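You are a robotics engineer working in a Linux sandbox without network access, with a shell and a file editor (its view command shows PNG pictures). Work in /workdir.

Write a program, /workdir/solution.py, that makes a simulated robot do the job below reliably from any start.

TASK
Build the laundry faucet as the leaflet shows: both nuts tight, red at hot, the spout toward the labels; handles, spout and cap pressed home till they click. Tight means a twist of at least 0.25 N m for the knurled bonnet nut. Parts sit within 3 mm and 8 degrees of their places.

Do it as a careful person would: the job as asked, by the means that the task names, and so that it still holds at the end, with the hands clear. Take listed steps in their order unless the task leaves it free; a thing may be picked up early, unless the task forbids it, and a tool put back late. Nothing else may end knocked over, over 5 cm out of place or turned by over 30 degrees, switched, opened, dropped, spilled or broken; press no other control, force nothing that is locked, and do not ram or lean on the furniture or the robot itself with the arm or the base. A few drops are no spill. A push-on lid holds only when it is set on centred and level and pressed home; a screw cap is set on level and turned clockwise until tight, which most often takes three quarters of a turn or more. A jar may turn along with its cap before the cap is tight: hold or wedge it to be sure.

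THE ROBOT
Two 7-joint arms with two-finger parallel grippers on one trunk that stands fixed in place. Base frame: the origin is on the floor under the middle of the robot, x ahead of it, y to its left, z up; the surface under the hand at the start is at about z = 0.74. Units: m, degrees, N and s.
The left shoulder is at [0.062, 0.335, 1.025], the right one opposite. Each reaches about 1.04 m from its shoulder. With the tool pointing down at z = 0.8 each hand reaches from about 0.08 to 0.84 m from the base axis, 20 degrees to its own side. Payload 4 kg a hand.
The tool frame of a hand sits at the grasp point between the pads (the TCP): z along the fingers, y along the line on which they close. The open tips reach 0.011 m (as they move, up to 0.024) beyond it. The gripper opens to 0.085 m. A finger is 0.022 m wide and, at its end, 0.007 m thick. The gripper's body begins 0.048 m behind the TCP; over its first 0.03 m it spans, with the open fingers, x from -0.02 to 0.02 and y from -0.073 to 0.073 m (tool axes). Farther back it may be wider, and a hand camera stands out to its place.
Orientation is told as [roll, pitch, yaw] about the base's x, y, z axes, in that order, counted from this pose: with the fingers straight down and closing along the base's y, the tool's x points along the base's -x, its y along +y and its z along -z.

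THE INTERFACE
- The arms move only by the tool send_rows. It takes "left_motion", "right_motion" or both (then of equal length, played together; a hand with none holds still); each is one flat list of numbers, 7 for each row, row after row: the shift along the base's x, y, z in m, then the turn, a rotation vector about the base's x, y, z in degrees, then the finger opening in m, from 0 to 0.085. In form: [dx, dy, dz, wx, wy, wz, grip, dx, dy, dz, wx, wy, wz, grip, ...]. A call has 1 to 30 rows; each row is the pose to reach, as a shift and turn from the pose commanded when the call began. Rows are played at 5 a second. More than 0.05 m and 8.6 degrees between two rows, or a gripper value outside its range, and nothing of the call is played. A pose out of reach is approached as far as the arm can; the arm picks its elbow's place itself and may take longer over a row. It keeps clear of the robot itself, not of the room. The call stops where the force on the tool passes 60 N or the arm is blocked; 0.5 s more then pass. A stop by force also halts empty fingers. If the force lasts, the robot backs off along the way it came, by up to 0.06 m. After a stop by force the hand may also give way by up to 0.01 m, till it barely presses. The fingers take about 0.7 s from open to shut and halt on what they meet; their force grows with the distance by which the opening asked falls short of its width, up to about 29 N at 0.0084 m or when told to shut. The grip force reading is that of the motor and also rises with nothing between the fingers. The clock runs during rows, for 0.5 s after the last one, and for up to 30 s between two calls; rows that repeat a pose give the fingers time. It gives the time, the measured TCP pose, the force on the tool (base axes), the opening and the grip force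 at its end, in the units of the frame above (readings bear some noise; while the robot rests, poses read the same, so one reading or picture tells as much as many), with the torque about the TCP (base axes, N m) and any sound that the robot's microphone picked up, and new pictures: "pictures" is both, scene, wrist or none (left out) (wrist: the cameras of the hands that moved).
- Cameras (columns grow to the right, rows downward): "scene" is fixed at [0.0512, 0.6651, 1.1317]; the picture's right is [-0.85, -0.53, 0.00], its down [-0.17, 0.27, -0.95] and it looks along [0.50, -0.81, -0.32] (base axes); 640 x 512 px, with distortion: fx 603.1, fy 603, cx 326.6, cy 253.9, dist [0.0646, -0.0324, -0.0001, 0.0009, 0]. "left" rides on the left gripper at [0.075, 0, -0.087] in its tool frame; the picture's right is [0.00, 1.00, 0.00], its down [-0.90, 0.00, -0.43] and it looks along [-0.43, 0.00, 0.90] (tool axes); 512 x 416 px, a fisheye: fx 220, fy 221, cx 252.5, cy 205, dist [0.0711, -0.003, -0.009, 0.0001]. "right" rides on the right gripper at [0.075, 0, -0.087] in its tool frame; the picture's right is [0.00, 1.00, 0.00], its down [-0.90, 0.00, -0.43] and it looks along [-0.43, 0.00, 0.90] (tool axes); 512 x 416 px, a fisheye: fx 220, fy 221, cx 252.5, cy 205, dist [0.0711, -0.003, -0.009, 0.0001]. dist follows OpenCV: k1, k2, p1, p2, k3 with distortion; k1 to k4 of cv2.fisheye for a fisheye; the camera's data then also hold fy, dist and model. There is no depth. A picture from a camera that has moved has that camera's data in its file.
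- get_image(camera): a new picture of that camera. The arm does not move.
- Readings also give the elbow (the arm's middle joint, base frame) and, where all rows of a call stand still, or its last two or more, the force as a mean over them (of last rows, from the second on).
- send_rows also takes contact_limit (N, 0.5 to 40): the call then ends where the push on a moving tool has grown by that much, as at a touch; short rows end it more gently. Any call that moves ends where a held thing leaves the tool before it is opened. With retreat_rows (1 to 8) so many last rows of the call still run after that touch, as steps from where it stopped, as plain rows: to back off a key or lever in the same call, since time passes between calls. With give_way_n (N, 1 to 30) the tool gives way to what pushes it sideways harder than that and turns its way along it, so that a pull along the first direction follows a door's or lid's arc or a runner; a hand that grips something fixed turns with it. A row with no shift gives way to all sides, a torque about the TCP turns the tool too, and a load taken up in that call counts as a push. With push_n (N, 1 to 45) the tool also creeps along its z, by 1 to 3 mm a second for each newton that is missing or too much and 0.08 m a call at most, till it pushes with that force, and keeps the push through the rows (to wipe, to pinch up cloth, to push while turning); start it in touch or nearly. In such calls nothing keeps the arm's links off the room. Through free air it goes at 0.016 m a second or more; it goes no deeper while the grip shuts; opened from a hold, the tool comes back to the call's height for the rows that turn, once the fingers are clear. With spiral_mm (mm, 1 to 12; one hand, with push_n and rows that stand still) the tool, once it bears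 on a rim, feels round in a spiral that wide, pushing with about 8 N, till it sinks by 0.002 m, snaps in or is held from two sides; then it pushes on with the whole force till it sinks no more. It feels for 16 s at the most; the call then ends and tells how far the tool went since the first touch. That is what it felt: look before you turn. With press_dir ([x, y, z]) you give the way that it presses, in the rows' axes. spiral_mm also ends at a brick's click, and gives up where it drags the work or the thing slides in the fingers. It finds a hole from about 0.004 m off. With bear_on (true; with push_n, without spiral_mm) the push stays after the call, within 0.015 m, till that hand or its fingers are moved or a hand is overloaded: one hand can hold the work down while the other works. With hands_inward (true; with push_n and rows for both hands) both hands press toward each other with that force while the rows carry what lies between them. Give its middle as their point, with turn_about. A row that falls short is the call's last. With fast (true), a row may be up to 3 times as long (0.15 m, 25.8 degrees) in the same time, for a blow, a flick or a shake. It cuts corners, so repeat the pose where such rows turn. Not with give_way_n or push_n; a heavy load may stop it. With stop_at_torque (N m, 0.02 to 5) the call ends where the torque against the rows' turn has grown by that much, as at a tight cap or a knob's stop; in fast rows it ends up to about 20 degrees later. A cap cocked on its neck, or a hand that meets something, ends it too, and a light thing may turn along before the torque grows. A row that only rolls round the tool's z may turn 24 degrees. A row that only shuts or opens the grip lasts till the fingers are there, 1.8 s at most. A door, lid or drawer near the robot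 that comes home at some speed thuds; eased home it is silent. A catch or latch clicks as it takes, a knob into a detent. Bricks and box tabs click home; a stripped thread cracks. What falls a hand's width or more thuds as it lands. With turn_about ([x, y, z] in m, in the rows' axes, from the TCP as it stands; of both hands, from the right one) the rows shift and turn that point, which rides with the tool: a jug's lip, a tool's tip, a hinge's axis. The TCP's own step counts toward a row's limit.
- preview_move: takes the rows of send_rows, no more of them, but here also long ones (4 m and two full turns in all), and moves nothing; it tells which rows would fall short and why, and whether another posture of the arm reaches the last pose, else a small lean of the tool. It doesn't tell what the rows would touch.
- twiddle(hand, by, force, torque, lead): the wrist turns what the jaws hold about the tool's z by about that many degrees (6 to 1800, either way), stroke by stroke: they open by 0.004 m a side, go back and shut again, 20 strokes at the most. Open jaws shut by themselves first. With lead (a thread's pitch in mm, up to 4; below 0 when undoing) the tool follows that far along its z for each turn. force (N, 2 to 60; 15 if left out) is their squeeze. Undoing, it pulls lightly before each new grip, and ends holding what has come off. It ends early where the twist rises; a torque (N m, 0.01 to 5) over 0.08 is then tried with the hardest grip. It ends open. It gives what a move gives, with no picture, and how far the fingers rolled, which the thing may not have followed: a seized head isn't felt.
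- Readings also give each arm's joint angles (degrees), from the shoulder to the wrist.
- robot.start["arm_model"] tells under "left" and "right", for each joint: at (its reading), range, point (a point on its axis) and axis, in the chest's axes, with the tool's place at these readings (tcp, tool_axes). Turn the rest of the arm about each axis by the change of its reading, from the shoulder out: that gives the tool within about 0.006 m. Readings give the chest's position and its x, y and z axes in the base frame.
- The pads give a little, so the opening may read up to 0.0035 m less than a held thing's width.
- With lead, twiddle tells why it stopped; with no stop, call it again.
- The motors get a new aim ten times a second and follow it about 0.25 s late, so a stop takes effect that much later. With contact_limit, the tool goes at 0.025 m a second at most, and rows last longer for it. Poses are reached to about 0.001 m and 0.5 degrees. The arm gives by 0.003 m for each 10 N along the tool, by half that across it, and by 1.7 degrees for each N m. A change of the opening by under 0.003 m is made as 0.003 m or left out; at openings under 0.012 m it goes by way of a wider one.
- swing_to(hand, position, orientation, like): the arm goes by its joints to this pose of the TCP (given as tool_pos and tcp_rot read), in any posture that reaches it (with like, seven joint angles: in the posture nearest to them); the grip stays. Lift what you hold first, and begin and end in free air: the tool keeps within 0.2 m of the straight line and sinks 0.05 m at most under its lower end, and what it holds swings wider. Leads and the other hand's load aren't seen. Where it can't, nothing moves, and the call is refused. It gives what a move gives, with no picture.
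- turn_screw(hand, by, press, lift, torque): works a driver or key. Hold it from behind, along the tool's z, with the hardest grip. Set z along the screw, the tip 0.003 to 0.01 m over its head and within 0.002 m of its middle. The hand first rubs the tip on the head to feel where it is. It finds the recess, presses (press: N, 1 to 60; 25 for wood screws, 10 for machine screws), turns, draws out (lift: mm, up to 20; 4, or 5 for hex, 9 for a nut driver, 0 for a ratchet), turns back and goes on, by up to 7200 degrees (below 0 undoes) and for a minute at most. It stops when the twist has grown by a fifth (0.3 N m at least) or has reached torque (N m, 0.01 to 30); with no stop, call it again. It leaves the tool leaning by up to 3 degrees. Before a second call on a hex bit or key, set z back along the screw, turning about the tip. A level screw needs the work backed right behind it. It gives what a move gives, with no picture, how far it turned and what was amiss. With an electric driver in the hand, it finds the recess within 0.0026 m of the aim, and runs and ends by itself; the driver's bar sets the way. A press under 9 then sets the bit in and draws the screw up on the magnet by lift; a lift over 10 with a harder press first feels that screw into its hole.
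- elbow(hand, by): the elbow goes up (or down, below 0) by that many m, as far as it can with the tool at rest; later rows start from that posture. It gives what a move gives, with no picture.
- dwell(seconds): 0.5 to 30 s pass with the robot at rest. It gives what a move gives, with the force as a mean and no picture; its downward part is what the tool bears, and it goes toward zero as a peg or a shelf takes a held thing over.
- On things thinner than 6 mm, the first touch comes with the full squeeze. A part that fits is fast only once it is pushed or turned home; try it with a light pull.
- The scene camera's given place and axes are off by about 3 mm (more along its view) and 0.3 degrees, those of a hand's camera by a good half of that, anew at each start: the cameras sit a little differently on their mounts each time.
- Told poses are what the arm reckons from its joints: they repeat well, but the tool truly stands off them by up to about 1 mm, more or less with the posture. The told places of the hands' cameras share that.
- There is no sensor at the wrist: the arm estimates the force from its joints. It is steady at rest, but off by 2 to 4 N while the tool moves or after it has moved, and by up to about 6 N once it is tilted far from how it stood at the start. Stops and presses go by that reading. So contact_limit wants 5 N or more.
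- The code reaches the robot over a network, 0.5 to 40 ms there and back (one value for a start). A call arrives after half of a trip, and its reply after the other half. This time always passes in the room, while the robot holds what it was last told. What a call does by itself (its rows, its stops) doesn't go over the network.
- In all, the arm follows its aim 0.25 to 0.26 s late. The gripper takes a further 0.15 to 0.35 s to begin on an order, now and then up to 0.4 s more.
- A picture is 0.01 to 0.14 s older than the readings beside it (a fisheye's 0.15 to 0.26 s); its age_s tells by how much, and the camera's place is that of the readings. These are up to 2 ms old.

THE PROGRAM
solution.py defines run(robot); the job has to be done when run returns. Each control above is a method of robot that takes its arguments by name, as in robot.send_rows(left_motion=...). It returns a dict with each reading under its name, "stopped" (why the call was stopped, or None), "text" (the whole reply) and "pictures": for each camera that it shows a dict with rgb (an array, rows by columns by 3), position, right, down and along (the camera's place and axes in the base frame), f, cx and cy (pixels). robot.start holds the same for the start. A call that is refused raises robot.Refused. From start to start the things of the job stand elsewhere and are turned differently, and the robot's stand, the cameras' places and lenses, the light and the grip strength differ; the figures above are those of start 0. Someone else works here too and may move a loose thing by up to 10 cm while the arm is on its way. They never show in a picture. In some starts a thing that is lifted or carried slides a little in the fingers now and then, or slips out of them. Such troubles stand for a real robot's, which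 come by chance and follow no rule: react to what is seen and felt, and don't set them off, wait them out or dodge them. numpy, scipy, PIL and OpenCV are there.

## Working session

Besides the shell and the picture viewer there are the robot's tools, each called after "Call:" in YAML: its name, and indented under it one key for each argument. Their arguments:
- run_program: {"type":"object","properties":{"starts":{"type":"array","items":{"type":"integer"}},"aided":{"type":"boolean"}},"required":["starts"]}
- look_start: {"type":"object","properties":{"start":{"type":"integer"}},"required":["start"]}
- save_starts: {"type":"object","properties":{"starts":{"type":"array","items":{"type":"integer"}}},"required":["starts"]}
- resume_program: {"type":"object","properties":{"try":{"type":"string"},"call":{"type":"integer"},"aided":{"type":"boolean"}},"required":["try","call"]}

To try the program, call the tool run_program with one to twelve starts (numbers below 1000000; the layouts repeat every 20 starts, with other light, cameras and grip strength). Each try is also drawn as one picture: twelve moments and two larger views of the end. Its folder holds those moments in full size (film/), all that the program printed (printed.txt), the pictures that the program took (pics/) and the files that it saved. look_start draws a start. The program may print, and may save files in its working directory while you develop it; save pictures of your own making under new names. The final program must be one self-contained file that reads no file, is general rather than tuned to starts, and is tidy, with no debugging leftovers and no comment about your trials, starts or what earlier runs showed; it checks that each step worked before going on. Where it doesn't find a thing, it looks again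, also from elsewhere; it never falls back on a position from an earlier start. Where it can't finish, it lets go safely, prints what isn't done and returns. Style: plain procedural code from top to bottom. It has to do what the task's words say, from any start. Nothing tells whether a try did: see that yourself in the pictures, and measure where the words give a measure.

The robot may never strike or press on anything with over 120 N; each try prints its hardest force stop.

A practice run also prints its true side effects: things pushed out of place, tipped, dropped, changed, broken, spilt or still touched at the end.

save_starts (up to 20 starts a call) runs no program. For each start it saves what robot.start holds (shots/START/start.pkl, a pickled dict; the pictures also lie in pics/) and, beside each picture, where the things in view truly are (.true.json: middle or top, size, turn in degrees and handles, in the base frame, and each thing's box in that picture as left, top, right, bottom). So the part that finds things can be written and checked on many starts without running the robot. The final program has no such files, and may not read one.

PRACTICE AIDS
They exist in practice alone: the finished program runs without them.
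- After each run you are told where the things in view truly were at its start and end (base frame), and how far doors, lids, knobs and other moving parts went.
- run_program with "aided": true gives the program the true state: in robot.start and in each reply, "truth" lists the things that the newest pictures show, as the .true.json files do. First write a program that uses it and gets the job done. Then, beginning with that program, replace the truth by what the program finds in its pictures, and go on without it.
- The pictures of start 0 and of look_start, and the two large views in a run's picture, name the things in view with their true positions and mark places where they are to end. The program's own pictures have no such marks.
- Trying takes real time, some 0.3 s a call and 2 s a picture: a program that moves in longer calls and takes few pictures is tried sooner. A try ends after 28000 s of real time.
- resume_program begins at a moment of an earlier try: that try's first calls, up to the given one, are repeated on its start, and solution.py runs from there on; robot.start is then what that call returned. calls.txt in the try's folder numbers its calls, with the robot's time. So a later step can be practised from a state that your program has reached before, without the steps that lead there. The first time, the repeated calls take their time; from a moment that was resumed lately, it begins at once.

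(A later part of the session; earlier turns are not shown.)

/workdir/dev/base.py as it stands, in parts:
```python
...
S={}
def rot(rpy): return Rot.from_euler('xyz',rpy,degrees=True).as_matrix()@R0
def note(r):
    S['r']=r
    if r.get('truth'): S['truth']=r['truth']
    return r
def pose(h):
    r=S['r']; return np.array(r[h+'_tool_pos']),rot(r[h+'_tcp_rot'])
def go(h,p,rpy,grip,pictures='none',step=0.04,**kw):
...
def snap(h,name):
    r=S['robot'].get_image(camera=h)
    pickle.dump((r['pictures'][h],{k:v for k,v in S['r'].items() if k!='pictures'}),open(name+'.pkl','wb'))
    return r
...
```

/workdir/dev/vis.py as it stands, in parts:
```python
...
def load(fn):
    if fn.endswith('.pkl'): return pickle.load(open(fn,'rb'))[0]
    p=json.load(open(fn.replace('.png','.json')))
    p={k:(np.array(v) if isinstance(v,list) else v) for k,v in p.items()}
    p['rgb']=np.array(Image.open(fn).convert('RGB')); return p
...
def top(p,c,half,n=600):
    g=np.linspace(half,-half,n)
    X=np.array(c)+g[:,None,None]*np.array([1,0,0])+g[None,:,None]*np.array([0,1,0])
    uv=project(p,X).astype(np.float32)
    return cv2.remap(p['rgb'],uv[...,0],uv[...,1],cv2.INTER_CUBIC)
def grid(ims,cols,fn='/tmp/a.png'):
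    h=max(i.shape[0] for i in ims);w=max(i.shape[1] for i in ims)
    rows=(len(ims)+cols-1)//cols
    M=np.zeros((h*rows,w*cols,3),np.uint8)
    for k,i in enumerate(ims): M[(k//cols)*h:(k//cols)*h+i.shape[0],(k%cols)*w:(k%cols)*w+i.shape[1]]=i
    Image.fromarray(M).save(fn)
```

View /tmp/a.png

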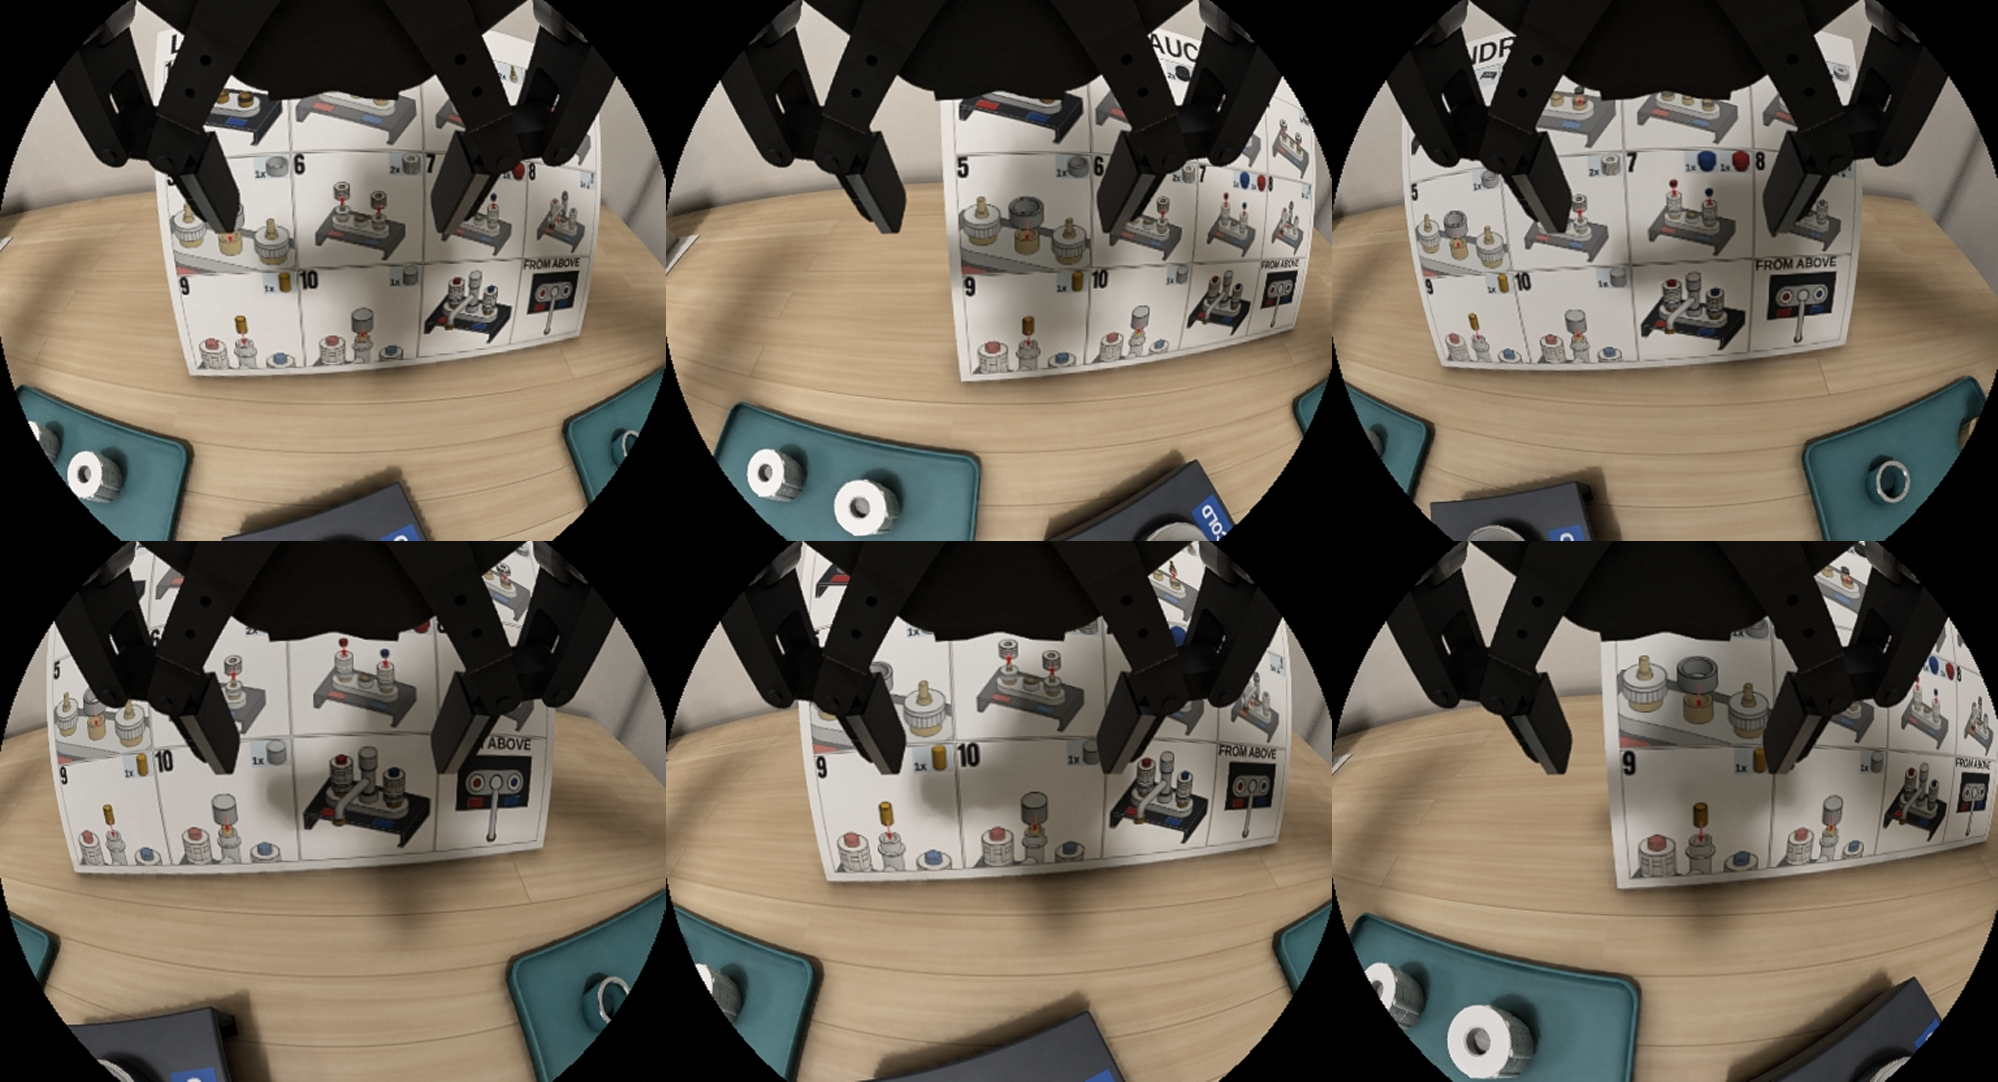

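View /tmp/b.png

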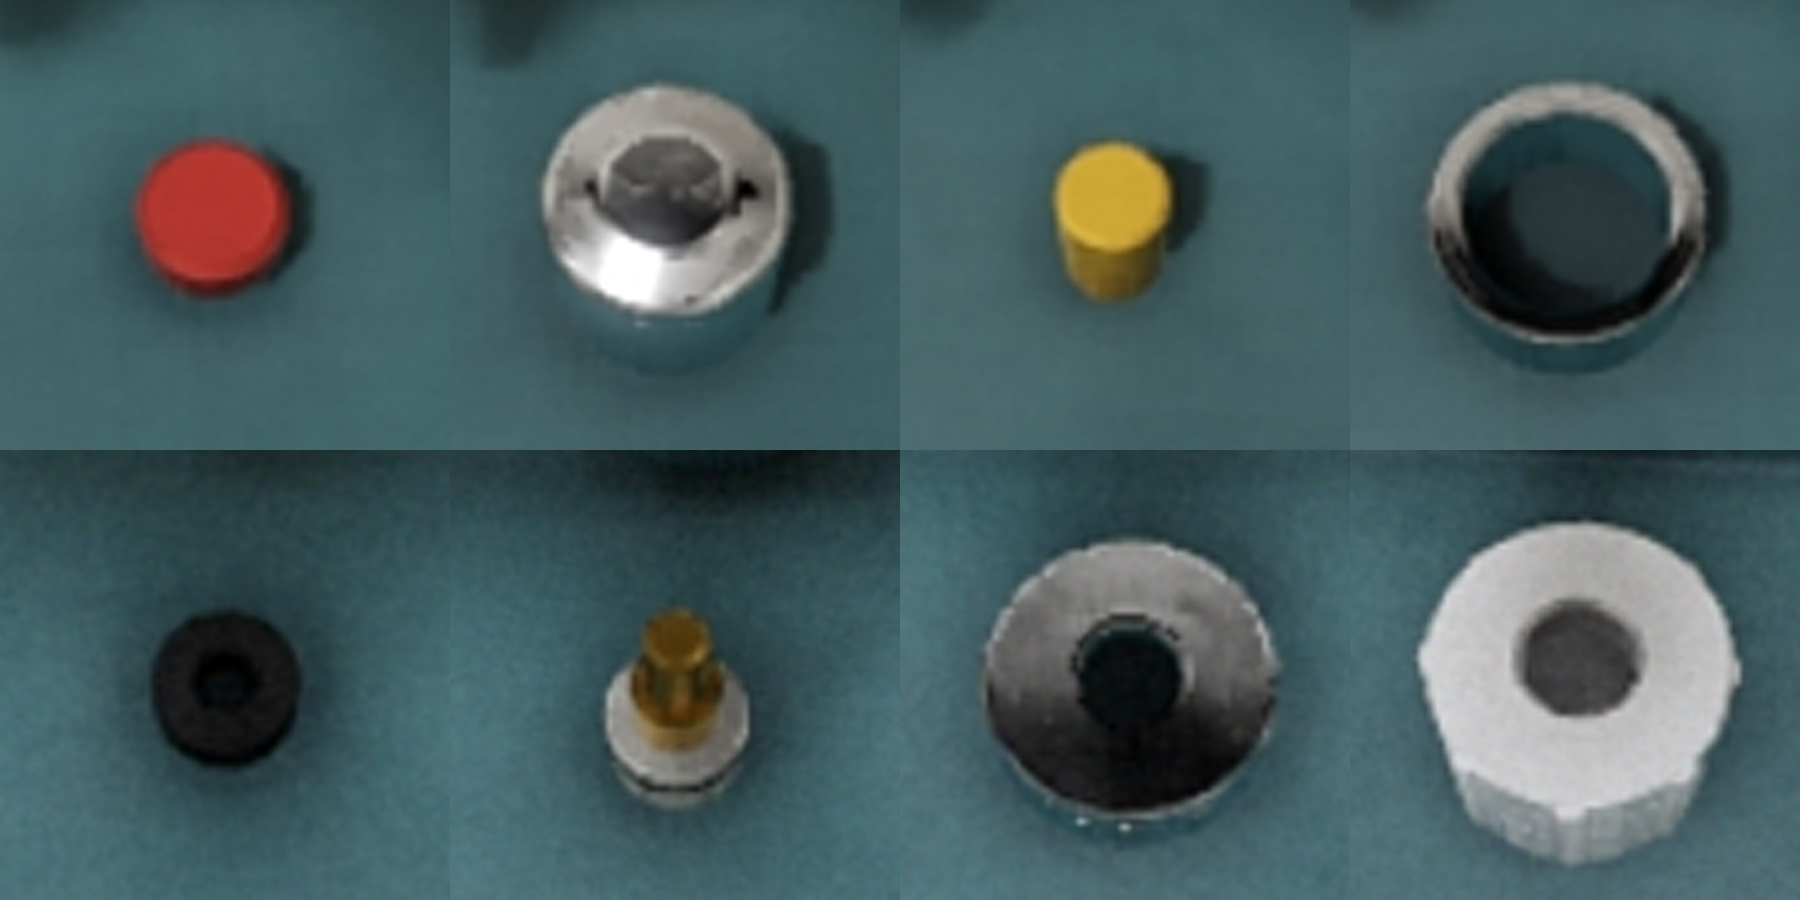

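View /tmp/c.png

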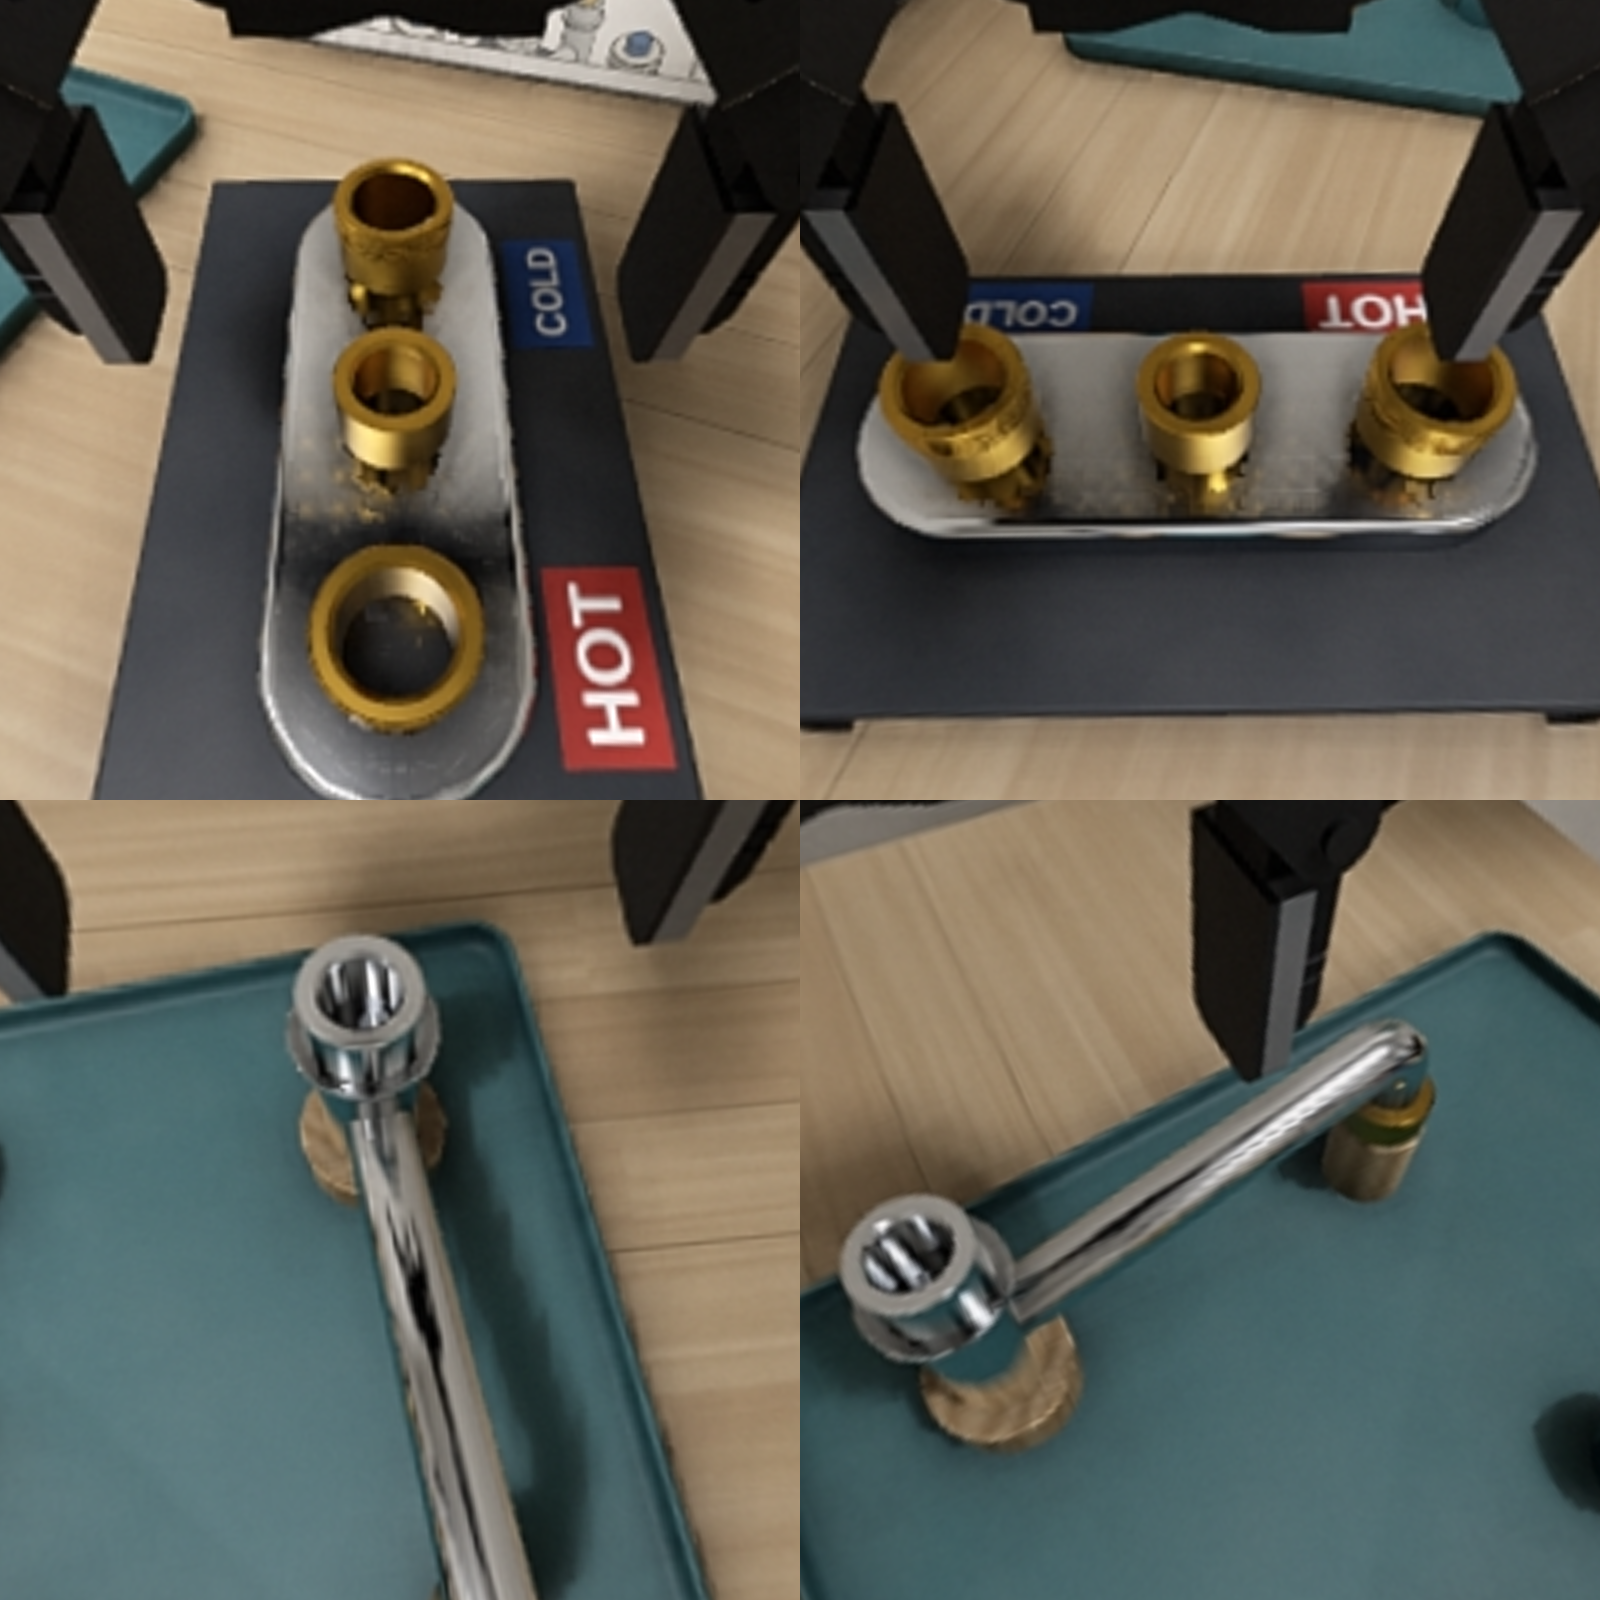

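View /workdir/runs/002_start0/film.png

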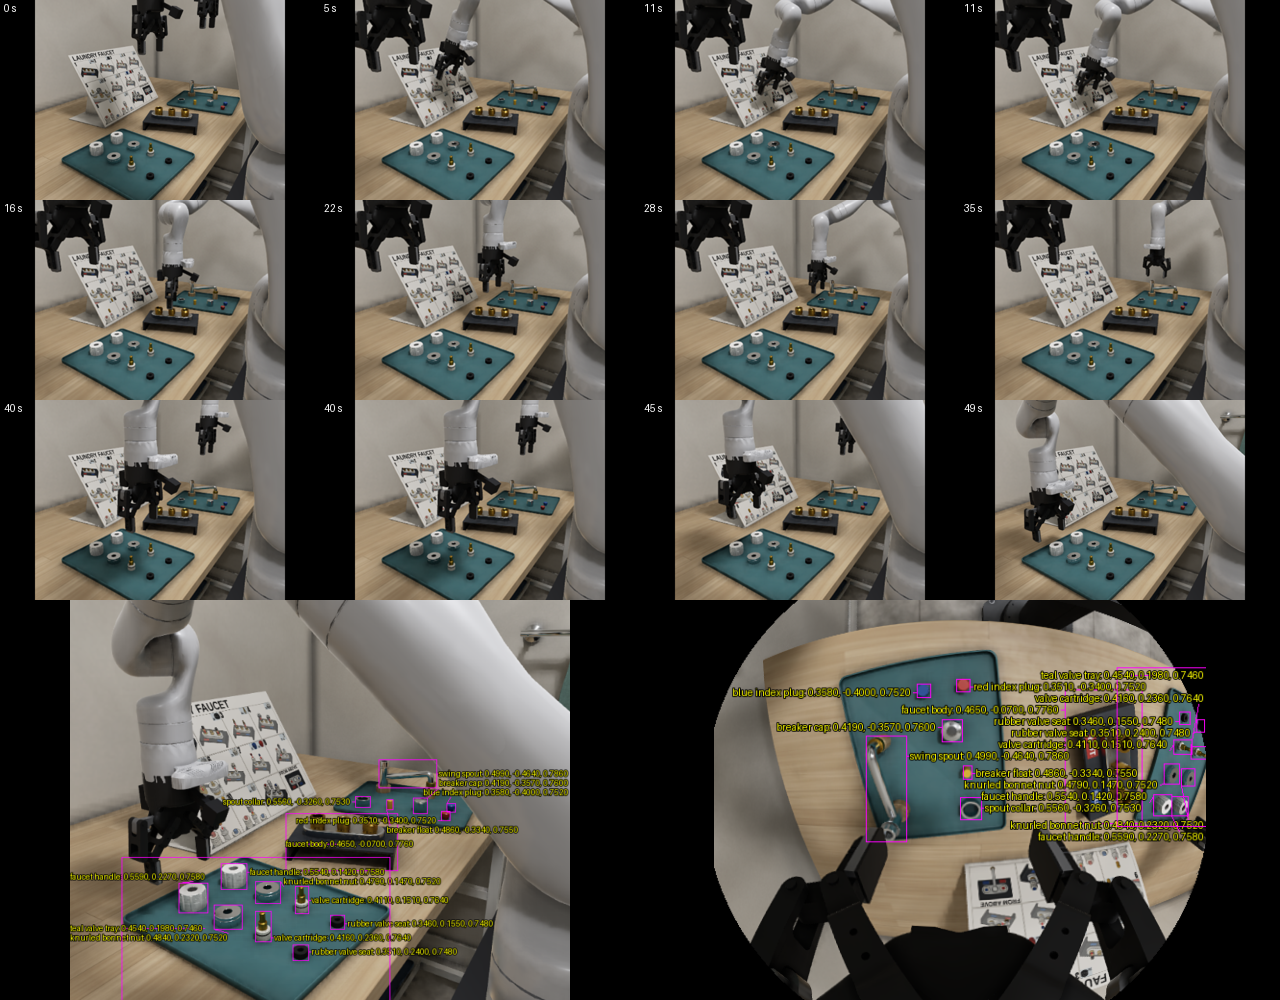

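```bash
cd /workdir; cat >> dev/base.py <<'E'
def exact(h,p,rpy,grip):
    go(h,p,rpy,grip); e0=np.array(p)-pose(h)[0]
    r=go(h,p,rpy,grip); e1=np.array(p)-pose(h)[0]
    print(h,rpy,'err',np.round(e0*1e3,1),np.round(e1*1e3,1),r[h+'_tcp_rot'],r[h+'_joint angles'],r[h+'_ft_force'])
    return r
def over(h,c,z,yaw,grip=0.085):
    o=rot([0,0,yaw])@np.array([0.075,0,0])
    return exact(h,[c[0]-o[0],c[1]-o[1],z],[0,0,yaw],grip)
E
cat dev/base.py > solution.py; cat >> solution.py <<'E'
def run(robot):
    S['robot']=robot; note(robot.start)
    T={}
    for t in robot.start['truth']:
        T.setdefault(t['name'],[]).append(np.array(t['centre']))
    b=T['faucet body'][0]
    go('left',[0.45,0.35,1.05],[0,0,30],0.085)
    for h,s,park in [('right',-1,[0.45,-0.4,1.05]),('left',1,[0.45,0.35,1.05])]:
        go(h,[b[0],b[1],0.95],[0,0,0],0.085)
        for i,yaw in enumerate([0,60,120,180,240]):
            over(h,b,0.835,s*yaw); snap(h,f'{h}_over{i}')
        for i,yaw in enumerate([240,180,120,60,0]):
            exact(h,[b[0],b[1],0.835],[0,0,s*yaw],0.085); snap(h,f'{h}_axis{i}')
        over(h,b,0.92,0); snap(h,f'{h}_high')
        go(h,park,[0,0,s*30],0.085)
    h='left'
    for g in [0.085,0.04,0.02,0.0]:
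        go(h,[0.38,0.195,0.85],[0,0,90],g)
        go(h,[0.38,0.195,0.85],[0,0,90],g)
        exact(h,[0.45,0.29,0.85],[0,0,90],g)
        exact(h,[0.45,0.29,0.775],[0,0,90],g)
        snap(h,f'fingers{g}')
        r=go(h,[0.45,0.29,0.75],[0,0,90],g,step=0.002,contact_limit=6)
        print(g,r['left_tool_pos'],r['left_ft_force'],r['left_width'])
        go(h,[0.45,0.29,0.85],[0,0,90],g)
    print(r['text'])
E
```

```text
(no output)
```

Call:
run_program:
  starts: [0]
  aided: true

```text
start 0: the program ran to its end; ended at 121 s after 107 calls; force stops 0; side effects: none; picture: runs/003_start0/film.png
truly, at the start (base frame, m): faucet body middle [0.465, -0.07, 0.776], turned 20.0 degrees; rubber valve seat middle [0.351, 0.24, 0.748], turned -93.0 degrees; valve cartridge middle [0.416, 0.236, 0.764], turned -93.0 degrees; red index plug middle [0.351, -0.34, 0.752], turned -83.0 degrees; rubber valve seat middle [0.346, 0.155, 0.748], turned -93.0 degrees; valve cartridge middle [0.411, 0.151, 0.764], turned -93.0 degrees; blue index plug middle [0.358, -0.4, 0.752], turned -83.0 degrees; spout collar middle [0.556, -0.326, 0.753], turned -83.0 degrees; breaker float middle [0.486, -0.334, 0.755], turned -83.0 degrees; knurled bonnet nut middle [0.484, 0.232, 0.752], turned -93.0 degrees; faucet handle middle [0.559, 0.227, 0.758], turned -93.0 degrees; knurled bonnet nut middle [0.479, 0.147, 0.752], turned -93.0 degrees; faucet handle middle [0.554, 0.142, 0.758], turned -93.0 degrees; swing spout middle [0.499, -0.464, 0.786], turned -83.0 degrees; breaker cap middle [0.419, -0.357, 0.76], turned -83.0 degrees; teal valve tray middle [0.454, 0.198, 0.746], turned -93.0 degrees
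truly, at the end (base frame, m): faucet body middle [0.465, -0.07, 0.776], turned 20.0 degrees; rubber valve seat middle [0.351, 0.24, 0.748], turned -93.0 degrees; valve cartridge middle [0.416, 0.236, 0.764], turned -93.0 degrees; red index plug middle [0.351, -0.34, 0.752], turned -83.0 degrees; rubber valve seat middle [0.346, 0.155, 0.748], turned -93.0 degrees; valve cartridge middle [0.411, 0.151, 0.764], turned -93.0 degrees; blue index plug middle [0.358, -0.4, 0.752], turned -83.0 degrees; spout collar middle [0.556, -0.326, 0.753], turned -83.0 degrees; breaker float middle [0.486, -0.334, 0.755], turned -83.0 degrees; knurled bonnet nut middle [0.484, 0.232, 0.752], turned -93.0 degrees; faucet handle middle [0.559, 0.227, 0.758], turned -93.0 degrees; knurled bonnet nut middle [0.479, 0.147, 0.752], turned -93.0 degrees; faucet handle middle [0.554, 0.142, 0.758], turned -93.0 degrees; swing spout middle [0.499, -0.464, 0.786], turned -83.0 degrees; breaker cap middle [0.419, -0.357, 0.76], turned -83.0 degrees; teal valve tray middle [0.454, 0.198, 0.746], turned -93.0 degrees
 as much as was asked; the commanded pose now lies on the row's line, as far along as the tool got
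0.085 [0.4504, 0.2898, 0.7544] [-1.1, 3.7, 3.0] 0.0852
left [0, 0, 90] err [-0.4 -0.2  0. ] [-0.4 -0.2  0.1] [-0.2, 0.2, 90.0] [0.9, 27.1, -6.2, 113.1, 4.1, 39.8, 80.4] [0.2, 1.5, 0.3]
left [0, 0, 90] err [ 0.8 -0.1  0.2] [-0.9  0.4 -0.3] [0.1, -0.2, 90.0] [2.6, 36.5, -4.7, 116.2, 6.5, 27.6, 78.0] [0.1, 3.0, 1.2]
stopped stopped in row 7 (left hand): the force on the tool changed by as much as was asked; the commanded pose now lies on the row's line, as far along as the tool got
0.04 [0.4499, 0.2892, 0.766] [-0.2, 1.4, 2.8] 0.0399
left [0, 0, 90] err [-0.1  0.  -0.2] [ 0.2  0.3 -0.3] [-0.1, -0.1, 90.0] [-0.4, 27.2, -8.3, 113.0, 6.1, 40.1, 78.3] [1.0, 0.8, -0.1]
left [0, 0, 90] err [-0.3 -0.4  0.3] [-0.6  0.4 -0.8] [-0.1, -0.1, 90.0] [2.2, 36.4, -5.1, 116.5, 6.8, 27.3, 77.7] [2.3, 3.1, 1.0]
stopped stopped in row 7 (left hand): the force on the tool changed by as much as was asked; the commanded pose now lies on the row's line, as far along as the tool got
0.02 [0.4502, 0.2899, 0.7677] [1.0, 3.5, 1.3] 0.0201
left [0, 0, 90] err [ 0.2 -0.9  0.4] [-0.3  0.3  0.2] [-0.2, -0.4, 89.9] [-0.2, 27.3, -8.5, 113.1, 6.7, 40.0, 77.5] [-0.2, 1.8, 1.3]
left [0, 0, 90] err [0.4 0.  0.2] [ 0.3  0.1 -0.1] [0.0, 0.3, 90.0] [1.6, 36.4, -5.5, 116.6, 6.5, 27.2, 78.2] [-0.1, 0.6, 2.2]
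stopped stopped in row 7 (left hand): the force on the tool changed by as much as was asked; the commanded pose now lies on the row's line, as far along as the tool got
0.0 [0.45, 0.2894, 0.7676] [-1.2, 1.8, 1.8] 0.0
clock: 119.2
left_tool_pos: [0.45, 0.2894, 0.7676]
left_tcp_rot: [0.2, -0.1, 90.0]
left_ft_force: [-1.2, 1.8, 1.8]
left_moment: [-0.42, -0.2, -0.03]
left_width: 0.0
left_grasp_force: 22.4
left_joint angles: [2.3, 37.6, -4.9, 116.4, 6.9, 26.5, 77.5]
left_elbow: [0.3161, 0.3251, 1.359]
right_tool_pos: [0.4497, -0.3994, 1.0493]
right_tcp_rot: [0.0, -0.4, -29.9]
right_ft_force: [-0.7, -0.3, 0.5]
right_moment: [0.01, -0.18, 0.11]
right_width: 0.0852
right_grasp_force: 0.0
right_joint angles: [-58.4, 28.6, -74.9, 90.4, 28.1, 82.3, 131.6]
right_elbow: [0.1539, -0.5019, 1.3969]
left joints allow a turn about the tool's z of: [150.0, -320.0]
chest position: [0.0, 0.0, 1.0249]
chest axes: [[1.0, 0.0, 0.0], [0.0, 1.0, 0.0], [0.0, 0.0, 1.0]]
stopped in row 7 (left hand): the force on the tool changed by as much as was asked; the commanded pose now lies on the row's line, as far along as the tool got
```

```bash
cd /workdir; cat runs/003*/printed.txt | cut -c1-200
```

```text
right [0, 0, 0] err [ 0.1  0.5 -0.5] [ 0.3  0.3 -0.5] [0.1, -0.1, 0.0] [0.5, 57.2, -56.6, 81.0, 49.2, 68.1, 116.8] [1.7, -0.5, -0.1]
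right [0, 0, -60] err [-0.4  0.2 -0.3] [ 0.2 -0.9  0.8] [-0.1, 0.0, -60.2] [-3.0, 46.3, -45.0, 94.8, 38.3, 55.5, 64.0] [2.2, 0.4, -0.7]
right [0, 0, -120] err [-0.6  0.1 -0.5] [ 0.6  0.6 -0.1] [0.0, 0.0, -119.8] [7.2, 34.6, -29.7, 108.9, 24.3, 42.9, 9.6] [2.9, 0.9, 0.6]
right [0, 0, -180] err [ 0.  -0.1  0.1] [0.1 0.1 0.3] [0.0, -0.1, 179.9] [29.6, 32.1, -12.0, 108.3, 9.6, 40.8, -47.2] [0.4, -0.4, -0.9]
right [0, 0, -240] err [ 0.4 -0.5 -0.1] [-0.1  0.8 -0.5] [-0.1, 0.1, 120.2] [43.9, 37.8, 4.1, 94.8, -3.3, 47.5, -98.3] [0.5, 1.5, 0.3]
right [0, 0, -240] err [-0.6 -0.4  0.6] [ 0.  -0.3 -0.1] [0.3, 0.1, 120.2] [35.3, 37.1, 4.1, 96.2, -3.3, 47.1, -89.5] [2.1, -2.6, -0.3]
right [0, 0, -180] err [0.3 0.1 0. ] [ 0.2  0.  -0.2] [0.0, 0.1, 179.9] [25.1, 37.7, -11.6, 96.3, 9.8, 46.9, -41.2] [2.6, 0.0, -0.8]
right [0, 0, -120] err [-0.6  0.5  0.3] [ 0.1 -0.5  0.4] [0.1, -0.3, -120.0] [14.8, 40.9, -28.6, 95.4, 24.4, 50.2, 6.6] [-0.1, -0.2, 0.0]
right [0, 0, -60] err [ 0.   0.3 -0.7] [ 0.  -0.1  0.1] [0.5, -0.1, -60.2] [6.4, 45.1, -43.4, 95.9, 37.2, 53.9, 55.9] [1.0, -1.8, 0.6]
right [0, 0, 0] err [0.4 0.2 0.1] [-0.4 -0.5  0. ] [0.0, 0.1, 0.0] [0.1, 51.9, -57.7, 94.9, 48.8, 61.9, 107.2] [1.0, -0.5, 0.3]
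right [0, 0, 0] err [0.2 0.3 0. ] [0.2 0.5 0. ] [0.1, 0.1, 0.1] [-0.1, 51.9, -61.2, 74.6, 44.7, 78.3, 120.6] [-0.2, -1.4, -0.3]
left [0, 0, 0] err [-0.7 -0.1  0.3] [ 0.   0.6 -0.2] [0.0, 0.0, -0.4] [31.4, 55.3, -19.5, 60.2, 17.4, 67.0, 130.6] [1.0, 3.4, -1.2]
left [0, 0, 60] err [ 0.1 -0.6 -0.4] [ 0.1 -0.6 -0.2] [0.0, -0.1, 60.0] [33.4, 45.1, -6.4, 79.7, 5.6, 55.5, 78.9] [-0.4, 0.3, 1.9]
left [0, 0, 120] err [0.5 0.8 0.5] [-0.4  0.2 -0.2] [-0.3, 0.1, 119.7] [48.4, 38.5, 9.6, 93.5, -7.7, 48.4, 24.6] [0.4, 0.9, -0.2]
left [0, 0, 180] err [ 0.1 -0.5 -0.2] [-0.8  0.4 -0.1] [0.2, -0.1, -179.8] [65.8, 42.5, 26.1, 89.1, -21.9, 53.5, -32.7] [-0.6, 3.6, -0.9]
left [0, 0, 240] err [0.7 0.1 0.3] [ 0.2 -0.7  0.2] [-0.1, 0.1, -120.2] [70.9, 53.8, 40.6, 71.2, -34.6, 67.2, -88.9] [0.2, 1.9, 1.9]
left [0, 0, 240] err [ 0.1  0.4 -0.8] [0.  0.  0.7] [-0.1, 0.1, -119.7] [65.1, 51.1, 40.1, 77.2, -33.9, 63.9, -81.1] [-0.4, 0.7, 0.1]
left [0, 0, 180] err [-0.3  0.  -0.5] [-0.3  0.   0.5] [0.1, -0.3, -179.9] [57.7, 48.0, 25.4, 76.9, -22.0, 60.0, -28.8] [-0.8, 1.3, 2.0]
left [0, 0, 120] err [ 0.1  0.1 -0.8] [-0.3  0.   0.5] [-0.2, -0.2, 120.1] [50.6, 46.7, 11.1, 76.5, -9.2, 57.8, 22.0] [2.0, 2.6, 0.3]
left [0, 0, 60] err [0.1 0.3 0. ] [0.2 0.1 0.1] [0.1, -0.1, 59.9] [42.5, 46.7, -3.9, 76.1, 3.4, 57.4, 73.0] [1.6, 2.9, 2.5]
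left [0, 0, 0] err [ 0.  -0.6  0.6] [ 0.  -0.3 -0.9] [0.1, 0.0, 0.1] [34.0, 48.4, -20.1, 75.6, 17.5, 59.1, 123.0] [-0.3, 3.4, 1.3]
left [0, 0, 0] err [0.2 0.2 0.8] [ 0.2  0.2 -0.2] [0.0, 0.0, 0.0] [31.9, 50.8, -19.8, 53.2, 15.6, 78.1, 132.0] [0.5, 0.3, -0.2]
left [0, 0, 90] err [-0.1  0.   0.8] [-0.2  0.3 -0.6] [0.1, -0.3, 89.8] [2.2, 27.0, -5.0, 112.8, 3.9, 40.4, 80.5] [-0.3, 1.8, 1.0]
left [0, 0, 90] err [ 0.3 -0.4 -0.3] [ 0.  -0.1  0. ] [-0.4, -0.1, 89.8] [2.9, 36.3, -4.0, 117.0, 5.7, 26.5, 78.9] [0.0, 2.1, 2.6]
stopped stopped in row 13 (left hand): the force on the tool changed by as much as was asked; the commanded pose now lies on the row's line, as far along as the tool got
0.085 [0.4504, 0.2898, 0.7544] [-1.1, 3.7, 3.0] 0.0852
left [0, 0, 90] err [-0.4 -0.2  0. ] [-0.4 -0.2  0.1] [-0.2, 0.2, 90.0] [0.9, 27.1, -6.2, 113.1, 4.1, 39.8, 80.4] [0.2, 1.5, 0.3]
left [0, 0, 90] err [ 0.8 -0.1  0.2] [-0.9  0.4 -0.3] [0.1, -0.2, 90.0] [2.6, 36.5, -4.7, 116.2, 6.5, 27.6, 78.0] [0.1, 3.0, 1.2]
stopped stopped in row 7 (left hand): the force on the tool changed by as much as was asked; the commanded pose now lies on the row's line, as far along as the tool got
0.04 [0.4499, 0.2892, 0.766] [-0.2, 1.4, 2.8] 0.0399
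left [0, 0, 90] err [-0.1  0.  -0.2] [ 0.2  0.3 -0.3] [-0.1, -0.1, 90.0] [-0.4, 27.2, -8.3, 113.0, 6.1, 40.1, 78.3] [1.0, 0.8, -0.1]
left [0, 0, 90] err [-0.3 -0.4  0.3] [-0.6  0.4 -0.8] [-0.1, -0.1, 90.0] [2.2, 36.4, -5.1, 116.5, 6.8, 27.3, 77.7] [2.3, 3.1, 1.0]
stopped stopped in row 7 (left hand): the force on the tool changed by as much as was asked; the commanded pose now lies on the row's line, as far along as the tool got
0.02 [0.4502, 0.2899, 0.7677] [1.0, 3.5, 1.3] 0.0201
left [0, 0, 90] err [ 0.2 -0.9  0.4] [-0.3  0.3  0.2] [-0.2, -0.4, 89.9] [-0.2, 27.3, -8.5, 113.1, 6.7, 40.0, 77.5] [-0.2, 1.8, 1.3]
left [0, 0, 90] err [0.4 0.  0.2] [ 0.3  0.1 -0.1] [0.0, 0.3, 90.0] [1.6, 36.4, -5.5, 116.6, 6.5, 27.2, 78.2] [-0.1, 0.6, 2.2]
stopped stopped in row 7 (left hand): the force on the tool changed by as much as was asked; the commanded pose now lies on the row's line, as far along as the tool got
0.0 [0.45, 0.2894, 0.7676] [-1.2, 1.8, 1.8] 0.0
clock: 119.2
left_tool_pos: [0.45, 0.2894, 0.7676]
left_tcp_rot: [0.2, -0.1, 90.0]
left_ft_force: [-1.2, 1.8, 1.8]
left_moment: [-0.42, -0.2, -0.03]
left_width: 0.0
left_grasp_force: 22.4
left_joint angles: [2.3, 37.6, -4.9, 116.4, 6.9, 26.5, 77.5]
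left_elbow: [0.3161, 0.3251, 1.359]
right_tool_pos: [0.4497, -0.3994, 1.0493]
right_tcp_rot: [0.0, -0.4, -29.9]
right_ft_force: [-0.7, -0.3, 0.5]
right_moment: [0.01, -0.18, 0.11]
right_width: 0.0852
right_grasp_force: 0.0
right_joint angles: [-58.4, 28.6, -74.9, 90.4, 28.1, 82.3, 131.6]
right_elbow: [0.1539, -0.5019, 1.3969]
left joints allow a turn about the tool's z of: [150.0, -320.0]
chest position: [0.0, 0.0, 1.0249]
chest axes: [[1.0, 0.0, 0.0], [0.0, 1.0, 0.0], [0.0, 0.0, 1.0]]
stopped in row 7 (left hand): the force on the tool changed by as much as was asked; the commanded pose now lies on the row's line, as far along as the tool got
```

```bash
cd /workdir/dev; python3 -c "
from vis import *
d='../runs/003_start0/'
ims=[]
for h in ['right','left']:
    for i in range(5): ims.append(top(load(d+f'{h}_over{i}.pkl'),[0.465,-0.07,0.809],0.03,400))
for h in ['right']:
    for i in range(5): ims.append(top(load(d+f'{h}_axis{i}.pkl'),[0.465,-0.07,0.809],0.03,400))
grid(ims,5)
grid([load(d+f'fingers{g}.pkl')['rgb'] for g in [0.085,0.04,0.02,0.0]]+[top(load(d+'left_high.pkl'),[0.465,-0.07,0.78],0.12,512),top(load(d+'left_over2.pkl'),[0.465,-0.07,0.812],0.08,512)],3,'/tmp/b.png')
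"
```

```text
(no output)
```

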